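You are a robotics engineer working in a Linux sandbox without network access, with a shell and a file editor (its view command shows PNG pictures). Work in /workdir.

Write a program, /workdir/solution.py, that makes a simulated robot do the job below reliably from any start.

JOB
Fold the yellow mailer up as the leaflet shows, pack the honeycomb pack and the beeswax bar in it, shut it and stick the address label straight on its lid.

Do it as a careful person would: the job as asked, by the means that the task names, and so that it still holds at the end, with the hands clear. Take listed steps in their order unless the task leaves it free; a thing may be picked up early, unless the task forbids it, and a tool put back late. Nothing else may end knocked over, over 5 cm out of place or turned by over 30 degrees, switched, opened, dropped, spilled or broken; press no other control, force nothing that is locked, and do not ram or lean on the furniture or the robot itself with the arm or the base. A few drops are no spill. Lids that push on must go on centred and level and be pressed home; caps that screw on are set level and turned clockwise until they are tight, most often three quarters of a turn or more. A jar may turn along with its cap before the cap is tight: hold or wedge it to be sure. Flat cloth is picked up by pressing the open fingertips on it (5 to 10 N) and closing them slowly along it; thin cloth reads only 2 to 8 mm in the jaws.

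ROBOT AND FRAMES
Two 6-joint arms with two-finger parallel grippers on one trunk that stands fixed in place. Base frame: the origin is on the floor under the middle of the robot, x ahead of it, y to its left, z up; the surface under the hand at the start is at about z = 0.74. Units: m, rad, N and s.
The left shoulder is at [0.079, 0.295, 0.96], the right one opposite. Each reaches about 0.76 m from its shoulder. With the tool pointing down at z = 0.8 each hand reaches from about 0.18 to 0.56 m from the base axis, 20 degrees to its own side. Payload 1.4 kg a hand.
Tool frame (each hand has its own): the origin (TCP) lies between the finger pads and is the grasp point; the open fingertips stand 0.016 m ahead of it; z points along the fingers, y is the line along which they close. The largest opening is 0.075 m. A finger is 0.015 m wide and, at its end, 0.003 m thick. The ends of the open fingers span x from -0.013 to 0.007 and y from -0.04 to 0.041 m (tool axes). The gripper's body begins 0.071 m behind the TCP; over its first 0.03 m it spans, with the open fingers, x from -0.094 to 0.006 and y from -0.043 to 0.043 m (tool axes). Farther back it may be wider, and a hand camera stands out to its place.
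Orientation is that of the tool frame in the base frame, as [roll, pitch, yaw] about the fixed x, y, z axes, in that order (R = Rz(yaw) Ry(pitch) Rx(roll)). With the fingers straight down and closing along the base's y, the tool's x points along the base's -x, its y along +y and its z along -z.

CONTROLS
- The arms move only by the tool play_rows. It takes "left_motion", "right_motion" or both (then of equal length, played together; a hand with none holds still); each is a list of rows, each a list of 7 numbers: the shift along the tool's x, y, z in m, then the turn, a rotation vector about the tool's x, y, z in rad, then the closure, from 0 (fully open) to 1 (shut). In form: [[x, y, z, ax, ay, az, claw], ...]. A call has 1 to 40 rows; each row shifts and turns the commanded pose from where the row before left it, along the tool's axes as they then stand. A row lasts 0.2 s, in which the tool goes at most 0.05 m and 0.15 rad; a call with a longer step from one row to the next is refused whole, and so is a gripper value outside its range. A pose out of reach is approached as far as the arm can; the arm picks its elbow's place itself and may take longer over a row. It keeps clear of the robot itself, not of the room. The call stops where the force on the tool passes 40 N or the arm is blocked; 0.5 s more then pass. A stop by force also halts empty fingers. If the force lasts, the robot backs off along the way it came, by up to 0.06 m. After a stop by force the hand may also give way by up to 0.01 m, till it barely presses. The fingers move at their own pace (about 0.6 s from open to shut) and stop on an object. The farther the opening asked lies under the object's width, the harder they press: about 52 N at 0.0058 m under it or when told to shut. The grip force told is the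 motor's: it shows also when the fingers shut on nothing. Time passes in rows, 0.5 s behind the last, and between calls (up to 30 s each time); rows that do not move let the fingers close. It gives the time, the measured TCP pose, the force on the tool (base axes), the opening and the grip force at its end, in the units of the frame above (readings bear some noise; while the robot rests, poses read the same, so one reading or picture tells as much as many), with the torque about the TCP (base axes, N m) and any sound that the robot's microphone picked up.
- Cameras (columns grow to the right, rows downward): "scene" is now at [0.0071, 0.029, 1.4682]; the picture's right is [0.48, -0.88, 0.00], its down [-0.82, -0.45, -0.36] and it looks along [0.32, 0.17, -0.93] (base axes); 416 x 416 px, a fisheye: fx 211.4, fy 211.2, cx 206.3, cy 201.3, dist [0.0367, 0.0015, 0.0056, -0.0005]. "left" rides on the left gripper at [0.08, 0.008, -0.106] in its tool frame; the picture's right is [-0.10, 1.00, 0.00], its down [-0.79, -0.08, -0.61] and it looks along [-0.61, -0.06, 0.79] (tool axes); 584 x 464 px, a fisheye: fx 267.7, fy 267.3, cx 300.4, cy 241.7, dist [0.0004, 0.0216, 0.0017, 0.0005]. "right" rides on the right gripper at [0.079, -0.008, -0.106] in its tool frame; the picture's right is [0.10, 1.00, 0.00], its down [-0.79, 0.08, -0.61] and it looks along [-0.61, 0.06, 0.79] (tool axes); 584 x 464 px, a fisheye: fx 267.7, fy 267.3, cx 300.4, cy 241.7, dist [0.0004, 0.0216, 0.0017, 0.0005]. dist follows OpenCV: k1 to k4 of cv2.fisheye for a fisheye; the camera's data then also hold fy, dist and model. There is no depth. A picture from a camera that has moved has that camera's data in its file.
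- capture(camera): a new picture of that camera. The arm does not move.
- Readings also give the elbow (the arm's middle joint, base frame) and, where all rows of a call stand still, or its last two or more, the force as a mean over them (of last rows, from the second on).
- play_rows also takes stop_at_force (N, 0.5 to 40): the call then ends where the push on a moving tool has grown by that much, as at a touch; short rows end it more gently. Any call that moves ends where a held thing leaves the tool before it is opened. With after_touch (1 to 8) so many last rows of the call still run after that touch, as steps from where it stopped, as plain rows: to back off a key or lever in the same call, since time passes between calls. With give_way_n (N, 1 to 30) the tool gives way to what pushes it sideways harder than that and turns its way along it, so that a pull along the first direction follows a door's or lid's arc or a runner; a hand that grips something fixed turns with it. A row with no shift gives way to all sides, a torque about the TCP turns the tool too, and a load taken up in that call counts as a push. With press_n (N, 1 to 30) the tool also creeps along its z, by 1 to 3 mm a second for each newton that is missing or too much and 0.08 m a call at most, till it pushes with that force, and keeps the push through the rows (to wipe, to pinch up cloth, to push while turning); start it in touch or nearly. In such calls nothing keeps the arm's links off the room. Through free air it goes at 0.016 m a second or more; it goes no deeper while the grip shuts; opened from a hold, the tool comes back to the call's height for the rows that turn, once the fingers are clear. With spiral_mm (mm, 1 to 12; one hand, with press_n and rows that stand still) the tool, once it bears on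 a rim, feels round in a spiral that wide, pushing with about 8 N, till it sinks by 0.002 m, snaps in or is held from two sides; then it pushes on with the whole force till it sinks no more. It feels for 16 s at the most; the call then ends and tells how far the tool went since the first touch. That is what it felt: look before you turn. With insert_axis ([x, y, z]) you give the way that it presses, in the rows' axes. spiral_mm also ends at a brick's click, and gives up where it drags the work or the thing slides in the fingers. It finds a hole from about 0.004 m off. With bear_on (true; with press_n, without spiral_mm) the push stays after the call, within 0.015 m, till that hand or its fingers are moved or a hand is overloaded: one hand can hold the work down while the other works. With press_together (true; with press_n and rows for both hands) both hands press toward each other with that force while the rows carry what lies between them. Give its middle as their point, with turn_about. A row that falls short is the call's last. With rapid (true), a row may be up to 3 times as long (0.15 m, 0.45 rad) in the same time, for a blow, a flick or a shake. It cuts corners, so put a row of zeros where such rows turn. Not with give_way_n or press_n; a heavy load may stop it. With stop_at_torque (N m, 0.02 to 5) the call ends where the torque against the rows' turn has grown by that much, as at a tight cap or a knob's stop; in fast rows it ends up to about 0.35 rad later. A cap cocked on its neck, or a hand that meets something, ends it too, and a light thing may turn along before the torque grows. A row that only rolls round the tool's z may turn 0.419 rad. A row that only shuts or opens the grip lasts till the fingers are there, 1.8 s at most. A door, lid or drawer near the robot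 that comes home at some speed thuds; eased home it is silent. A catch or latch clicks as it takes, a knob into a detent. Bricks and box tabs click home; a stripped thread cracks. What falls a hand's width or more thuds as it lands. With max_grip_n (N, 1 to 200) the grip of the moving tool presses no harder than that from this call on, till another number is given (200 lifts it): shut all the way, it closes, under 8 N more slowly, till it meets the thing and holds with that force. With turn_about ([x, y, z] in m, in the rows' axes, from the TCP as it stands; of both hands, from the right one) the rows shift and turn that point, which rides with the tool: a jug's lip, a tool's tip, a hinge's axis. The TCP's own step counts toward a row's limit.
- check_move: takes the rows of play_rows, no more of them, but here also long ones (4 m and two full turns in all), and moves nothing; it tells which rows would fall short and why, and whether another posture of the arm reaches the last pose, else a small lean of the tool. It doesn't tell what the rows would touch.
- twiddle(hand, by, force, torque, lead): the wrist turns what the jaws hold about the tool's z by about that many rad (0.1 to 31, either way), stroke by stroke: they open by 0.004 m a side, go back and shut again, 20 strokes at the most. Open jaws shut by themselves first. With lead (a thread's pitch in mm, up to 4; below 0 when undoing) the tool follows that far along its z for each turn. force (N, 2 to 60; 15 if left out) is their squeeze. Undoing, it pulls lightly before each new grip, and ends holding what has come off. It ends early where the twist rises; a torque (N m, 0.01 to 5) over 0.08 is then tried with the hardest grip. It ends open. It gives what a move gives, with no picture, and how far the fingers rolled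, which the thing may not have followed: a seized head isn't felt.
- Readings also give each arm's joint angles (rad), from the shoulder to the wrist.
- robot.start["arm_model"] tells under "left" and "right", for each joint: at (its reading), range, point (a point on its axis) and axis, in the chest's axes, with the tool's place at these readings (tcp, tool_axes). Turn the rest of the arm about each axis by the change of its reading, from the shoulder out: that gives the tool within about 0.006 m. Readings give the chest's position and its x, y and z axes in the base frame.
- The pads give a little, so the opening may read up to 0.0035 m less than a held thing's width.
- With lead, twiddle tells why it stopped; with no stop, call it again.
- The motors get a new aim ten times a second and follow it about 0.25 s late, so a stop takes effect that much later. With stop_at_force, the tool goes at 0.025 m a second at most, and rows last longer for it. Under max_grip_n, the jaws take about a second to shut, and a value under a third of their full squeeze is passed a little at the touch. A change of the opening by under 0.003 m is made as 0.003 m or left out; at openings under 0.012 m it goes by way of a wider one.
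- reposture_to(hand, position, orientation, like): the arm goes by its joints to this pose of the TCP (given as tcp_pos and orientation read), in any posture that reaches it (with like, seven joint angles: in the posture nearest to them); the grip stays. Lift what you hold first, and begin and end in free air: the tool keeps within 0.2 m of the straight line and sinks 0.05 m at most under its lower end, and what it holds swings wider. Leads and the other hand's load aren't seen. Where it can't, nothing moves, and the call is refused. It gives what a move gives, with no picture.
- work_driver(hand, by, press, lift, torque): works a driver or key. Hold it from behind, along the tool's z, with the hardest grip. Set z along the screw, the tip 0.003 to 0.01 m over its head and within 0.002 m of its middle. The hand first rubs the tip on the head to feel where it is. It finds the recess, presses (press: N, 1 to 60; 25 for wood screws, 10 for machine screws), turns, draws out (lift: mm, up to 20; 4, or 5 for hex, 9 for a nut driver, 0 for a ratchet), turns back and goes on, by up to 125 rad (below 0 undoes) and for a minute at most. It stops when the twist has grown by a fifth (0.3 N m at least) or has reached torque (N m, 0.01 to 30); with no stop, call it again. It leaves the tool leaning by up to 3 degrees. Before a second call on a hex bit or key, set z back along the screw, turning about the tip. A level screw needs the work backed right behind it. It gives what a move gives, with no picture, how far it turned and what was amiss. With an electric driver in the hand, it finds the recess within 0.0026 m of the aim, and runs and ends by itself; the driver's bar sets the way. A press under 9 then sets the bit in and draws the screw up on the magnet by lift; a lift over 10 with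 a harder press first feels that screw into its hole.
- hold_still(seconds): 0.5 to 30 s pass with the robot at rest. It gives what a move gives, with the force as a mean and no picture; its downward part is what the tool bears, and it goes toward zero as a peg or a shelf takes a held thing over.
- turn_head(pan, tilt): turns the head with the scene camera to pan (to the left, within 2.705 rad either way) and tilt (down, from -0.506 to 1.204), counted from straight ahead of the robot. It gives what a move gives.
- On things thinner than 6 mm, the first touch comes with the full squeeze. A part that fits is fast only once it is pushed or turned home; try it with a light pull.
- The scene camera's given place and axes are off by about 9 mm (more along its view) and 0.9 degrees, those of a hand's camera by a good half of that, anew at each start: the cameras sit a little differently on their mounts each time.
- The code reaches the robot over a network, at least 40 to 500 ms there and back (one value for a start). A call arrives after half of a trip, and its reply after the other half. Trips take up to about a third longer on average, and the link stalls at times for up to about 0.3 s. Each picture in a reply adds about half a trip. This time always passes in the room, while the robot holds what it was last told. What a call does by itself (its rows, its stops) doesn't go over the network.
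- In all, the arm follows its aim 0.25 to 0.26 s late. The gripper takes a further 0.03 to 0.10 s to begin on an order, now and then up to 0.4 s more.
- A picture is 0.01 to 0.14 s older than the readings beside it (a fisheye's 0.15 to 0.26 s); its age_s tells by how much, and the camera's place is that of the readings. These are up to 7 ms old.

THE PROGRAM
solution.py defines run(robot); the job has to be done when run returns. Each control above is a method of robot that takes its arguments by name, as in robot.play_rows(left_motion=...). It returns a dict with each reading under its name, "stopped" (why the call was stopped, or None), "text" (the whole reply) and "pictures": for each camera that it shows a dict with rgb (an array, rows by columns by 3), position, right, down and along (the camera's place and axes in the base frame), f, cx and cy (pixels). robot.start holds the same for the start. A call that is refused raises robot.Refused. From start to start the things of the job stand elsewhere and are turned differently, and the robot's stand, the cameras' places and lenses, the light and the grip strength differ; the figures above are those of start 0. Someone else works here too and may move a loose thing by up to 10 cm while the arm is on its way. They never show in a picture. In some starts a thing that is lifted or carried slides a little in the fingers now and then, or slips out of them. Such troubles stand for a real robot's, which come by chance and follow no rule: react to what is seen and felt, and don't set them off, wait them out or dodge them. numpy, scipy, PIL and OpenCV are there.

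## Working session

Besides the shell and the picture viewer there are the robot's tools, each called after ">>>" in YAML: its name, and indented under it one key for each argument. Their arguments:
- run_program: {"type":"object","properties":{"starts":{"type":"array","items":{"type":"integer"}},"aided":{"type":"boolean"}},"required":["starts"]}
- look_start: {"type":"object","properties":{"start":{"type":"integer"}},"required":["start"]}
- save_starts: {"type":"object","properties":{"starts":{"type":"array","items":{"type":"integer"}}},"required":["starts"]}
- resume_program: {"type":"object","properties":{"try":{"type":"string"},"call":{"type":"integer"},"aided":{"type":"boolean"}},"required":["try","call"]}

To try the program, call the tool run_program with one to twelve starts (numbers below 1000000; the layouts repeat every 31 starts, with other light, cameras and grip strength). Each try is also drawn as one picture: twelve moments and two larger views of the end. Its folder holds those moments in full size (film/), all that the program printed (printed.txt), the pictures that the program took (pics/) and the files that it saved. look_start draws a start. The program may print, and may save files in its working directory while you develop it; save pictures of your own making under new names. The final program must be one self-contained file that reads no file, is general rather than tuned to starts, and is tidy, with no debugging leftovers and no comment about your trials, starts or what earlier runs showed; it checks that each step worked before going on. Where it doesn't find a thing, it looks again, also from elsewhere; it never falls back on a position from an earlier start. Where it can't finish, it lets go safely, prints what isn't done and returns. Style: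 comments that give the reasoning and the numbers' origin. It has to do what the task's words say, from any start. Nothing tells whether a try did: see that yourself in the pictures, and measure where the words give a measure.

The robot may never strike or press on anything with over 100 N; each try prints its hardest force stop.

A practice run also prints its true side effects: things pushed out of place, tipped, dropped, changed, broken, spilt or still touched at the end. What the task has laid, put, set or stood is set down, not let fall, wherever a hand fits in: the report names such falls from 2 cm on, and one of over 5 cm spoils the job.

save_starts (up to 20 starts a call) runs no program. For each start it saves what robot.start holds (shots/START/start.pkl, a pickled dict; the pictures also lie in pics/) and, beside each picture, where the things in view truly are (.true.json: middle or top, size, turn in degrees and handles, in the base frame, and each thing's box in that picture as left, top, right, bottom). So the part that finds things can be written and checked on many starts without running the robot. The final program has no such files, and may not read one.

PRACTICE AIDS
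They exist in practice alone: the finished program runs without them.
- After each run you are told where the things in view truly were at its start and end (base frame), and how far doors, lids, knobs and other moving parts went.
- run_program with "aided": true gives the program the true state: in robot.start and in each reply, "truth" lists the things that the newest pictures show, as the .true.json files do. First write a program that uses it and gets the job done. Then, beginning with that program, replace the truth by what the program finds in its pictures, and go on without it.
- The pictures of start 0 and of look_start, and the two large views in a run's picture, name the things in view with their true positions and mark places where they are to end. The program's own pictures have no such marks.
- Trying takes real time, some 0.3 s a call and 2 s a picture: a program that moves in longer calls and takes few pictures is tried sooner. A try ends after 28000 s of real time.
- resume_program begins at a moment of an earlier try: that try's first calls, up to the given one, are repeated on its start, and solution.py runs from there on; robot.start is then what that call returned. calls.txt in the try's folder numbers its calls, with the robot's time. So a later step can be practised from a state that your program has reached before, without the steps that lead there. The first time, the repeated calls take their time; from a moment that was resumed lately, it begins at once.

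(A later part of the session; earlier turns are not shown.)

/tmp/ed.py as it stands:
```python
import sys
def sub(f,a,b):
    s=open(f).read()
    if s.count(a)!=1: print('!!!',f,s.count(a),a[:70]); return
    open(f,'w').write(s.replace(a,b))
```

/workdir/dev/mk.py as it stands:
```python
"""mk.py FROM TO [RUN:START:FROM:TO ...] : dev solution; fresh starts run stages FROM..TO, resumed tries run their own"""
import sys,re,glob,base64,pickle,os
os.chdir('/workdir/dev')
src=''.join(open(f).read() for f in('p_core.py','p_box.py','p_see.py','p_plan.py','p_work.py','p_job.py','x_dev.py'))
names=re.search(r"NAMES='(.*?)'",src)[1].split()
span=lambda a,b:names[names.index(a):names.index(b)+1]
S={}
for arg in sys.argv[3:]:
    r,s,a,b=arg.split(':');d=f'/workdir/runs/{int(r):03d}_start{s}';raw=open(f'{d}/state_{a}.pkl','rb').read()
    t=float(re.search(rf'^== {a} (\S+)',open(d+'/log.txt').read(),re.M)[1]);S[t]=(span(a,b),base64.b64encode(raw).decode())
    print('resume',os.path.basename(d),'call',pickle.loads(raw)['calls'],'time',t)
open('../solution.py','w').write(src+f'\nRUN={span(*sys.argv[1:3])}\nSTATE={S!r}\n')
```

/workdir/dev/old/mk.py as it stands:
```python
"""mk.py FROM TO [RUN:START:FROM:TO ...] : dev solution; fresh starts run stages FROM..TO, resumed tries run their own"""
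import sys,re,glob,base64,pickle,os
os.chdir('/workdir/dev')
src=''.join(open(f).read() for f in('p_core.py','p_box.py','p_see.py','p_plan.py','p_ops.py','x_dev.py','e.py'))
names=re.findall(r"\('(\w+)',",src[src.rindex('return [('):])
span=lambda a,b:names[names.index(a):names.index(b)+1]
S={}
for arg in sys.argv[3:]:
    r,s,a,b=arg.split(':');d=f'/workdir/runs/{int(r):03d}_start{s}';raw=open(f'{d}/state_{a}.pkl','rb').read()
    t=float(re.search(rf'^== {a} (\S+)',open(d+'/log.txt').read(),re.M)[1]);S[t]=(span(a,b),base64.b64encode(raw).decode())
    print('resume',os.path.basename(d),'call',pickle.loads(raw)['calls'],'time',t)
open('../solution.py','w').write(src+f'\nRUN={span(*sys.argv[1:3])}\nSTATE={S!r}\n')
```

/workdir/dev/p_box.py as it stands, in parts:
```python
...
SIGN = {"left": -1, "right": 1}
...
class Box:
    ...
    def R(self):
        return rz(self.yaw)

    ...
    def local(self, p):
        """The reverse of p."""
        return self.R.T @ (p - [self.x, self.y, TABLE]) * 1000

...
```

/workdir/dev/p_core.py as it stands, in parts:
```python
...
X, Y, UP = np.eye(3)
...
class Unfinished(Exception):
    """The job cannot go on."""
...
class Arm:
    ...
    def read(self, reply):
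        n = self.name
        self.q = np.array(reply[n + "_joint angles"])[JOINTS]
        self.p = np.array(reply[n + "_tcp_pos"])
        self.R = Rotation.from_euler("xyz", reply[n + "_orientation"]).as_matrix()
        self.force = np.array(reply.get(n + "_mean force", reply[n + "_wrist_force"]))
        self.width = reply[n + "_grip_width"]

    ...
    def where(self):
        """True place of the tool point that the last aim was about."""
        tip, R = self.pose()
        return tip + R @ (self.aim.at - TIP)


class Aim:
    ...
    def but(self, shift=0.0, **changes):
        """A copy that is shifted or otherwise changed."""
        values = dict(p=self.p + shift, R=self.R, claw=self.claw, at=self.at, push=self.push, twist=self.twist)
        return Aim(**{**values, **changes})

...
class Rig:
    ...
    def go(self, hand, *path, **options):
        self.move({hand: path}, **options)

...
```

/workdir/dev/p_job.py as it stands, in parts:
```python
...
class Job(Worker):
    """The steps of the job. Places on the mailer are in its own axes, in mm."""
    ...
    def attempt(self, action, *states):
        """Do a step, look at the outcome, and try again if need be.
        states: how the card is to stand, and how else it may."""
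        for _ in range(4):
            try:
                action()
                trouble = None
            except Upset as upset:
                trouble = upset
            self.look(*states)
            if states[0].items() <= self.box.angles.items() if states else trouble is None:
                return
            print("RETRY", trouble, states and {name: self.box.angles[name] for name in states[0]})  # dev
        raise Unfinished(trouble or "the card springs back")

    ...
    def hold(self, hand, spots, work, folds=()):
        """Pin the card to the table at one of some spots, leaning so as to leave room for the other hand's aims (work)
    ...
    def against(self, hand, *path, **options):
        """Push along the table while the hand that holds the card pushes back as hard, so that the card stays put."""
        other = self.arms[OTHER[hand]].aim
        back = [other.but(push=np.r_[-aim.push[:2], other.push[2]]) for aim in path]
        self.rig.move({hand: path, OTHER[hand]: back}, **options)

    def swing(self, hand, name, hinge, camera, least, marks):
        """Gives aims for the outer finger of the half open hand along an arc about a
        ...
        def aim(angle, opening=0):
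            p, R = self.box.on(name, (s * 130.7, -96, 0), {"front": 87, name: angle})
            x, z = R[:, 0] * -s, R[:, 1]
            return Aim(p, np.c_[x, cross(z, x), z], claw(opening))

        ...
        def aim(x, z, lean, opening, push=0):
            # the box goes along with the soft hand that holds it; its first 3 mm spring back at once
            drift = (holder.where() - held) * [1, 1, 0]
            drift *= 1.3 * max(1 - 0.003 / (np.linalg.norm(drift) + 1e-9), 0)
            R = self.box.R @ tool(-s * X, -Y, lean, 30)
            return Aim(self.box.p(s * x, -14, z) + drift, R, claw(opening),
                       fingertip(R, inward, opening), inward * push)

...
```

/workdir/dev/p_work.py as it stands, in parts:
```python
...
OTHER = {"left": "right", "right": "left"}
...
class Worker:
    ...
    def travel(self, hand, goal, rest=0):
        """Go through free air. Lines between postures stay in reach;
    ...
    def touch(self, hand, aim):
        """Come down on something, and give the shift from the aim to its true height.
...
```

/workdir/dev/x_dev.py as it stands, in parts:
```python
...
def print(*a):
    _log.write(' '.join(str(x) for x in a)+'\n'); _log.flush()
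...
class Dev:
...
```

View /workdir/dev/v.png

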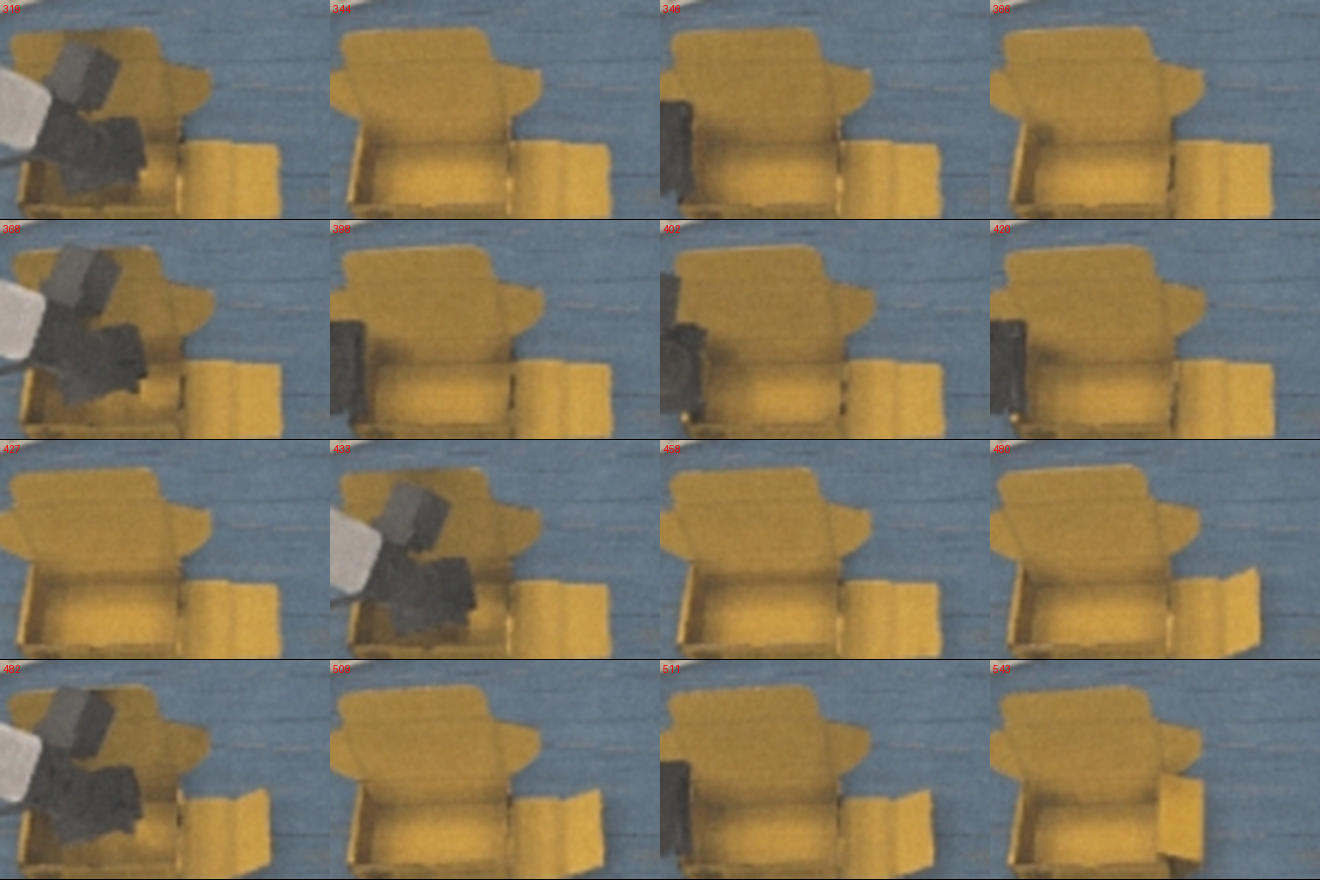

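```bash
cd /workdir/dev; grep -n "def crack(" -A26 p_job.py | head -30 >/dev/null; cat > x_exp.py <<'EOF'

def one_pass(job,side,push,lean=10,pitch=0,angles=np.linspace(5,60,7),deep=0.005,extra=0,lift=0.001):
    s=SIGN[side];length=61;hand=side;arm=job.arms[hand]
    a0=job.swing(side,side+" inner",(s*157,-7),-Y,pitch,[(0,70),(60,61)]);arc=lambda a,r,p=0:a0(a,r,p,lean)
    start=arc(0,length+8)
    job.rig.go(hand,start.but(UP*0.02),start.but(UP*0.012),step=0.006)
    level=job.touch(hand,start)
    job.against(hand,start.but(level-UP*deep),*[arc(0,length-1,push).but(level-UP*deep*part) for part in (1,0.85,0.7,0.55)])
    F=job.box.R.T@arm.force;p=job.box.local(arm.where())
    job.against(hand,arc(0,length-1,push).but(level),*[arc(a,length-1,push+extra).but(level+UP*(lift+a/12000)) for a in angles],step=0.045)
    lag=job.box.R.T@(arm.where()-arm.aim.p)*1000;A=Dev.true.angles;up=[round(A[side+' '+n]) for n in('outer','top','inner')]
    top=angles[-1];job.against(hand,arc(top,length+7).but(level),arc(top/2,length+9).but(level))
    A=Dev.true.angles;rest=[round(A[side+' '+n],1) for n in('outer','top','inner')]
    return f'p{p} F{F} lag{lag} up{up} rest{rest}',sum(rest)
def exp_side(job,side):
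    s,marks=SIGN[side],[(0,70),(60,61)]
    arc=job.swing(side,side+" inner",(s*157,-7),-Y,0,marks)
    job.hold(OTHER[side],[(-s*20,0),(-s*40,0)],[arc(*mark) for mark in marks])
    job.travel(side,arc(0,69).but(UP*0.025));print('tool',job.box.R.T@arc(0,69).R[:,2])
    for push in PUSHES:
        for name,k in VARIANTS.items():
            t,rest=one_pass(job,side,push,**k);print(push,name,t)
            if rest>3: raise Unfinished('cracked')
    raise Unfinished('none')
Job.crack_side=exp_side
PUSHES=(5,6,7,8,9,10,11)
VARIANTS=dict(now={},fast=dict(angles=(20,40,60)),lean2=dict(lean=2),lean22=dict(lean=22),slow=dict(angles=np.linspace(2,60,20)))
EOF
sed -i "s/'p_job.py','x_dev.py'))/'p_job.py','x_dev.py')+(('x_exp.py',) if os.environ.get('EXP') else ()))/" mk.py; EXP=1 python3 mk.py find rr 76:3110:rr:rr 76:3141:rr:rr
```

```text
resume 076_start3110 call 282 time 649.9
resume 076_start3141 call 286 time 612.1
```

>>> resume_program:
  try: "076_start3110"
  call: 282
  aided: true

```text
start 3110: the program ran to its end; ended at 707 s after 28 calls; force stops 0; side effects: hp mailer is still touched; picture: runs/077_start3110/film.png
truly, at the start (base frame, m): yellow mailer middle [0.377, 0.179, 0.741], turned -81.0 degrees; honeycomb pack middle [0.388, 0.483, 0.753], turned -52.0 degrees; yellow mailer inside top [0.381, 0.18, 0.743], turned -81.0 degrees; beeswax bar middle [0.497, 0.451, 0.75], turned 52.0 degrees; address label middle [0.386, -0.244, 0.815], turned -74.0 degrees; yellow mailer right front ear middle [0.311, 0.045, 0.741], turned to -0.0 degrees (shut 90.0, open 0.0); yellow mailer right outer wall middle [0.398, 0.053, 0.741], turned to -0.0 degrees (shut 90.0, open 0.0); yellow mailer right wall top middle [0.403, 0.021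, 0.741], turned to 0.0 degrees (shut 90.0, open 0.0); yellow mailer right inner wall middle [0.408, -0.01, 0.741], turned to 0.0 degrees (shut 90.0, open 0.0); yellow mailer front wall middle [0.291, 0.165, 0.741], turned to 0.0 degrees (shut 90.0, open 0.0); yellow mailer left front ear middle [0.272, 0.284, 0.741], turned to -0.0 degrees (shut 90.0, open 0.0); yellow mailer left outer wall middle [0.357, 0.305, 0.741], turned to -0.0 degrees (shut 90.0, open 0.0); yellow mailer left wall top middle [0.352, 0.337, 0.741], turned to 0.0 degrees (shut 90.0, open 0.0); yellow mailer right back ear middle [0.482, 0.073, 0.741], turned to 0.0 degrees (shut 90.0, open 0.0); yellow mailer left inner wall middle [0.347, 0.368, 0.741], turned to 0.0 degrees (shut 90.0, open 0.0); yellow mailer back wall middle [0.464, 0.193, 0.741], turned to -0.0 degrees (shut 90.0, open 0.0)
truly, at the end (base frame, m): yellow mailer middle [0.385, 0.178, 0.741], turned -89.0 degrees; honeycomb pack middle [0.388, 0.483, 0.753], turned -52.0 degrees; yellow mailer inside top [0.389, 0.178, 0.743], turned -89.0 degrees; address label middle [0.386, -0.244, 0.815], turned -74.0 degrees; yellow mailer right inner wall middle [0.389, -0.014, 0.744], turned to -0.7 degrees (shut 90.0, open 0.0); yellow mailer back wall middle [0.444, 0.179, 0.771], turned to 89.8 degrees (shut 90.0, open 0.0); yellow mailer front wall middle [0.325, 0.177, 0.77], turned to 88.1 degrees (shut 90.0, open 0.0); yellow mailer right wall top middle [0.388, 0.018, 0.742], turned to 3.9 degrees (shut 90.0, open 0.0); yellow mailer left inner wall middle [0.383, 0.269, 0.772], turned to 97.6 degrees (shut 90.0, open 0.0); yellow mailer left outer wall middle [0.382, 0.276, 0.771], turned to 89.6 degrees (shut 90.0,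 open 0.0); yellow mailer left back ear middle [0.416, 0.274, 0.769], turned to 89.5 degrees (shut 90.0, open 0.0); yellow mailer left front ear middle [0.349, 0.272, 0.77], turned to 89.5 degrees (shut 90.0, open 0.0); yellow mailer left wall top middle [0.383, 0.273, 0.8], turned to 81.6 degrees (shut 90.0, open 0.0); yellow mailer right outer wall middle [0.387, 0.05, 0.742], turned to 0.1 degrees (shut 90.0, open 0.0); yellow mailer lid middle [0.444, 0.179, 0.857], turned to -0.0 degrees (shut 90.0, open 0.0); yellow mailer right front ear middle [0.353, 0.083, 0.77], turned to 90.8 degrees (shut 90.0, open 0.0)
truly, parts that move: yellow mailer right front ear turns from 90 (shut) to 0 (open) degrees: -0 at the start, -27.9 to 155.4 on the way, 90.8 at the end; yellow mailer right outer wall turns from 90 (shut) to 0 (open) degrees: -0 at the start, -0 to 9.8 on the way, 0.1 at the end; yellow mailer right wall top turns from 90 (shut) to 0 (open) degrees: 0 at the start, -0.6 to 21.9 on the way, 3.9 at the end; yellow mailer right inner wall turns from 90 (shut) to 0 (open) degrees: 0 at the start, -0.7 to 15.1 on the way, -0.7 at the end; yellow mailer front wall turns from 90 (shut) to 0 (open) degrees: 0 at the start, 0 to 146.8 on the way, 88.1 at the end; yellow mailer left front ear turns from 90 (shut) to 0 (open) degrees: -0 at the start, -27.9 to 154.8 on the way, 89.5 at the end; yellow mailer left outer wall turns from 90 (shut) to 0 (open) degrees: -0 at the start, -0 to 90.4 on the way, 89.6 at the end; yellow mailer left wall top turns from 90 (shut) to 0 (open) degrees: 0 at the start, -0.7 to 99.2 on the way, 81.6 at the end
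```

```bash
cd /workdir/dev; d=$(ls -td ../runs/*/ | head -1); echo $d; sed 's/  */ /g; s/\[ /[/g' $d/log.txt | tail -n +7 | cut -c1-150
```

```text
../runs/077_start3110/
hold [-20. -0. 2.6] [0.3 -0.2 -0.9] [-0.1 1. -0.2]
lag 2.5
9 touch l:[-22.1 0.7 -0.3] lag[-2.1 0.7 5.1] F[-0.7 -6.1 21.5] w0.0 g46 Li=98
10 press l:[-23.7 -3. -1.2] lag[-3.7 -3. -1.6] F[0.9 0.5 20. ] w0.0 g45
 look (396,172,-90) err(0.2,-1.0,0.1) found0.72 moved(-0,1,0) Lt90/82
lag 2.9
tool [-0.2 0.1 -1. ]
14 touch r:[224.9 -9.2 -2.7] lag[-1.1 -2.2 5.3] F[3.4 -4. 12.3]
5 now p[215.1 -9. -1.1] F[8.5 -3.3 5.2] lag[-6.3 3.5 -3. ] up[1, -1, -1] rest[0.6, -0.6, -0.6]
20 touch r:[225.4 -8.2 -2.3] lag[-0.6 -1.2 5.7] F[-0.1 1.5 12.8]
5 fast p[215. -7.7 -0.9] F[7.2 -0.7 3.1] lag[8. -0.8 -5.4] up[10, 22, 15] rest[0.1, 3.9, -0.7]
FAILED Unfinished('cracked')
```

```bash
cd /workdir/dev; cat >> x_exp.py <<'EOF'
PUSHES=(3,4,7.5)
VARIANTS=dict(fast=dict(angles=(20,40,60)))
EOF
sed -i 's/            if rest>3: raise Unfinished/            if rest>6: raise Unfinished/' x_exp.py; EXP=1 python3 mk.py find rr 76:3110:rr:rr 76:3141:rr:rr >/dev/null
```

```text
(no output)
```

>>> resume_program:
  try: "076_start3110"
  call: 282
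  aided: true

```text
start 3110: the program ran to its end; ended at 714 s after 34 calls; force stops 0; side effects: hp mailer is still touched; picture: runs/078_start3110/film.png
truly, at the start (base frame, m): yellow mailer middle [0.377, 0.179, 0.741], turned -81.0 degrees; honeycomb pack middle [0.388, 0.483, 0.753], turned -52.0 degrees; yellow mailer inside top [0.381, 0.18, 0.743], turned -81.0 degrees; beeswax bar middle [0.497, 0.451, 0.75], turned 52.0 degrees; address label middle [0.386, -0.244, 0.815], turned -74.0 degrees; yellow mailer right front ear middle [0.311, 0.045, 0.741], turned to -0.0 degrees (shut 90.0, open 0.0); yellow mailer right outer wall middle [0.398, 0.053, 0.741], turned to -0.0 degrees (shut 90.0, open 0.0); yellow mailer right wall top middle [0.403, 0.021, 0.741], turned to 0.0 degrees (shut 90.0, open 0.0); yellow mailer right inner wall middle [0.408, -0.01, 0.741], turned to 0.0 degrees (shut 90.0, open 0.0); yellow mailer front wall middle [0.291, 0.165, 0.741], turned to 0.0 degrees (shut 90.0, open 0.0); yellow mailer left front ear middle [0.272, 0.284, 0.741], turned to -0.0 degrees (shut 90.0, open 0.0); yellow mailer left outer wall middle [0.357, 0.305, 0.741], turned to -0.0 degrees (shut 90.0, open 0.0); yellow mailer left wall top middle [0.352, 0.337, 0.741], turned to 0.0 degrees (shut 90.0, open 0.0); yellow mailer right back ear middle [0.482, 0.073, 0.741], turned to 0.0 degrees (shut 90.0, open 0.0); yellow mailer left inner wall middle [0.347, 0.368, 0.741], turned to 0.0 degrees (shut 90.0, open 0.0); yellow mailer back wall middle [0.464, 0.193, 0.741], turned to -0.0 degrees (shut 90.0, open 0.0)
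truly, at the end (base frame, m): yellow mailer middle [0.386, 0.176, 0.741], turned -89.0 degrees; honeycomb pack middle [0.388, 0.483, 0.753], turned -52.0 degrees; yellow mailer inside top [0.39, 0.176, 0.743], turned -89.0 degrees; beeswax bar middle [0.497, 0.451, 0.75], turned 52.0 degrees; address label middle [0.386, -0.244, 0.815], turned -74.0 degrees; yellow mailer right inner wall middle [0.39, -0.015, 0.748], turned to 1.1 degrees (shut 90.0, open 0.0); yellow mailer back wall middle [0.445, 0.177, 0.771], turned to 89.7 degrees (shut 90.0, open 0.0); yellow mailer front wall middle [0.326, 0.175, 0.77], turned to 88.1 degrees (shut 90.0, open 0.0); yellow mailer right wall top middle [0.39, 0.016, 0.742], turned to 9.9 degrees (shut 90.0, open 0.0); yellow mailer left inner wall middle [0.384, 0.267, 0.772], turned to 97.9 degrees (shut 90.0, open 0.0); yellow mailer left outer wall middle [0.384, 0.274, 0.771], turned to 89.6 degrees (shut 90.0, open 0.0); yellow mailer left front ear middle [0.35, 0.27, 0.77], turned to 89.5 degrees (shut 90.0, open 0.0); yellow mailer left wall top middle [0.384, 0.271, 0.8], turned to 81.4 degrees (shut 90.0, open 0.0); yellow mailer right outer wall middle [0.389, 0.048, 0.741], turned to 0.0 degrees (shut 90.0, open 0.0); yellow mailer lid middle [0.446, 0.177, 0.857], turned to -0.1 degrees (shut 90.0, open 0.0); yellow mailer right back ear middle [0.421, 0.082, 0.769], turned to 91.1 degrees (shut 90.0, open 0.0)
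truly, parts that move: yellow mailer right front ear turns from 90 (shut) to 0 (open) degrees: -0 at the start, -0 to -0 on the way, -0 at the end; yellow mailer right outer wall turns from 90 (shut) to 0 (open) degrees: -0 at the start, -0 to 11 on the way, 0 at the end; yellow mailer right wall top turns from 90 (shut) to 0 (open) degrees: 0 at the start, -0.9 to 29.6 on the way, 9.9 at the end; yellow mailer right inner wall turns from 90 (shut) to 0 (open) degrees: 0 at the start, -1.6 to 14.8 on the way, 1.1 at the end; yellow mailer front wall turns from 90 (shut) to 0 (open) degrees: 0 at the start, 0 to 88.1 on the way, 88.1 at the end; yellow mailer left front ear turns from 90 (shut) to 0 (open) degrees: -0 at the start, -0 to 89.5 on the way, 89.5 at the end; yellow mailer left outer wall turns from 90 (shut) to 0 (open) degrees: -0 at the start, -0 to 89.7 on the way, 89.6 at the end; yellow mailer left wall top turns from 90 (shut) to 0 (open) degrees: 0 at the start, 0 to 81.4 on the way, 81.4 at the end
```

```bash
cd /workdir/dev; d=$(ls -td ../runs/*/ | head -1); echo $d; sed 's/  */ /g; s/\[ /[/g' $d/log.txt | grep -E "up\[|FAIL" | cut -c1-150
```

```text
../runs/078_start3110/
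3 fast p[216.1 -8.5 -1.4] F[5.9 -4.1 5.3] lag[0.8 -1.5 -4.9] up[1, -1, -1] rest[0.9, -0.9, -0.8]
4 fast p[215.7 -8.1 -0.9] F[3.5 3.7 3.8] lag[9.2 -1.5 -5.1] up[11, 19, 15] rest[0.1, 2.6, -1.6]
7.5 fast p[213.9 -7.4 -0.4] F[11.2 -4.9 1.8] lag[3.4 -0.7 -6. ] up[8, 30, 15] rest[0.0, 9.9, 1.1]
FAILED Unfinished('cracked')
```

```bash
cd /workdir/dev; for d in ../runs/07[246]_*; do [ -f $d/log.txt ] && awk '/^== /{s=$2} (s=="rbe"||s=="lbe"||s=="lr")&&/ cracked /{match($0,/lag\[ *-?[0-9.]+/); v=substr($0,RSTART+4,RLENGTH-4)+0; if(s!="rbe")v=-v; a=""; if(match($0,/(Rbe|Lbe|Lt)=[0-9]+/))a=substr($0,RSTART,RLENGTH); printf "%s %.0f %s\n",s,v,a}' $d/log.txt; done | sort -k1,1 -k2,2n | awk '{r[$1]=r[$1]" "$2"("$3")"} END{for(k in r)print k,r[k]}' | sed 's/[RL]be=//g;s/Lt=//g'; grep -n "def crack(" -A28 p_job.py
```

```text
lr  -14() -12(10) -11() -8(10) -8(10) -8(32) -7(12) -7(32) -7(34) -7(34) -7(37) -7(37) -6(11) -6(32) -3(11) -2(38) -2(39) -1(37) -1(38) -1(39) -0(39) -0(39) 0(34) 0(36) 0(38) 0(38) 0(38) 0(39) 1(32) 1(38) 2(35) 2(36) 2(36)
rbe  -5(43) -5(45) -4(40) -4(42) -4(44) -4(44) -4(44) -4(46) -3(41) -3(42) -3(44) -2(38) -2(39) -2(40) -2(41) -2(41) -2(41) -2(43) -1(38) -1(39) -1(40) -1(40) -0(41) 1(38)
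lbe  -6(44) -6(44) -5(41) -5(46) -4(41) -4(42) -4(42) -4(42) -4(43) -4(44) -3(37) -3(38) -3(39) -3(40) -3(40) -3(43) -2(39) -2(40) -2(40) -2(40) -1(40) -0(37) -0(38) -0(39)
255:    def crack(self, hand, arc, length, top, push):
256-        """A flat panel leaves no gap for a finger. Its edge is lifted by friction, which sets the crease by about 10
257-        degrees. Gives the table's height as the finger has felt it."""
258-        arm, start = self.arms[hand], arc(0, length + 8)
259-        self.travel(hand, start.but(UP * 0.025))
260-        for deep in (0.0035, 0.005, 0.0065):
261-            self.rig.go(hand, start.but(UP * 0.02), start.but(UP * 0.012), step=0.006)
262-            level = self.touch(hand, start)
263-            # the finger stays on the table while the push grows, or it would ride over the edge
264-            self.against(hand, start.but(level - UP * deep),
265-                         *[arc(0, length - 1, push).but(level - UP * deep * part) for part in (1, 0.85, 0.7, 0.55)])
266-            self.show("pushed", hand, OTHER[hand])  # dev
267-            self.against(hand, arc(0, length - 1, push).but(level),
268-                         *[arc(a, length - 1, push).but(level + UP * (0.001 + a / 12000))
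269-                           for a in np.linspace(5, top, 7)])
270-            self.show("cracked", hand)  # dev
271-            # with no edge to bear on, the push carries the finger on sideways, by 2.5 mm or more for each newton
272-            level_push = arm.aim.push * [1, 1, 0]
273-            slipped = (arm.where() - arm.aim.p) @ level_push > 0.0014 * level_push @ level_push
274-            self.against(hand, arc(top, length + 7).but(level), arc(top / 2, length + 9).but(level))
275-            if not slipped:
276-                break
277-        return level
278-
279-    def over_fold(self, hand, name, arc, radius, angle, drive=0, force=None):
280-        """The finger, once under a panel, takes it over the top and lets it come back. If it is to bear down with some
281-        force at the end, each newton that is missing there stands for 1.2 degrees that are missing."""
282-        path = [arc(a, radius, 0, np.clip(32 - a / 5, 10, 20), 30, drive) for a in np.linspace(60, angle, 9)]
283-        self.against(hand, arc(48, radius - 1, 1, 20, 30, drive), *path, step=0.012)
```

```bash
cd /workdir/dev; python3 - <<'EOF'
exec(open('/tmp/ed.py').read())
sub('p_job.py','''            self.against(hand, arc(0, length - 1, push).but(level),
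                         *[arc(a, length - 1, push).but(level + UP * (0.001 + a / 12000))
                           for a in np.linspace(5, top, 7)])
''','''            # The edge is only 2.6 mm high and the fingertip creeps up it for as long as it lifts, so the lift is quick.
            # In three rows it holds from a push of 4 N on; in seven it would need twice that.
            self.against(hand, arc(0, length - 1, push).but(level),
                         *[arc(a, length - 1, push).but(level + UP * (0.001 + a / 12000))
                           for a in np.linspace(0, top, 4)[1:]])
''')
sub('p_job.py','> 0.0014 * level_push','> 0.0012 * level_push')
sub('p_job.py','''how else it may."""
        for _ in range(4):''','''how else it may."""
        for _ in range(6):''')
EOF
python3 mk.py find rr
```

```text
(no output)
```

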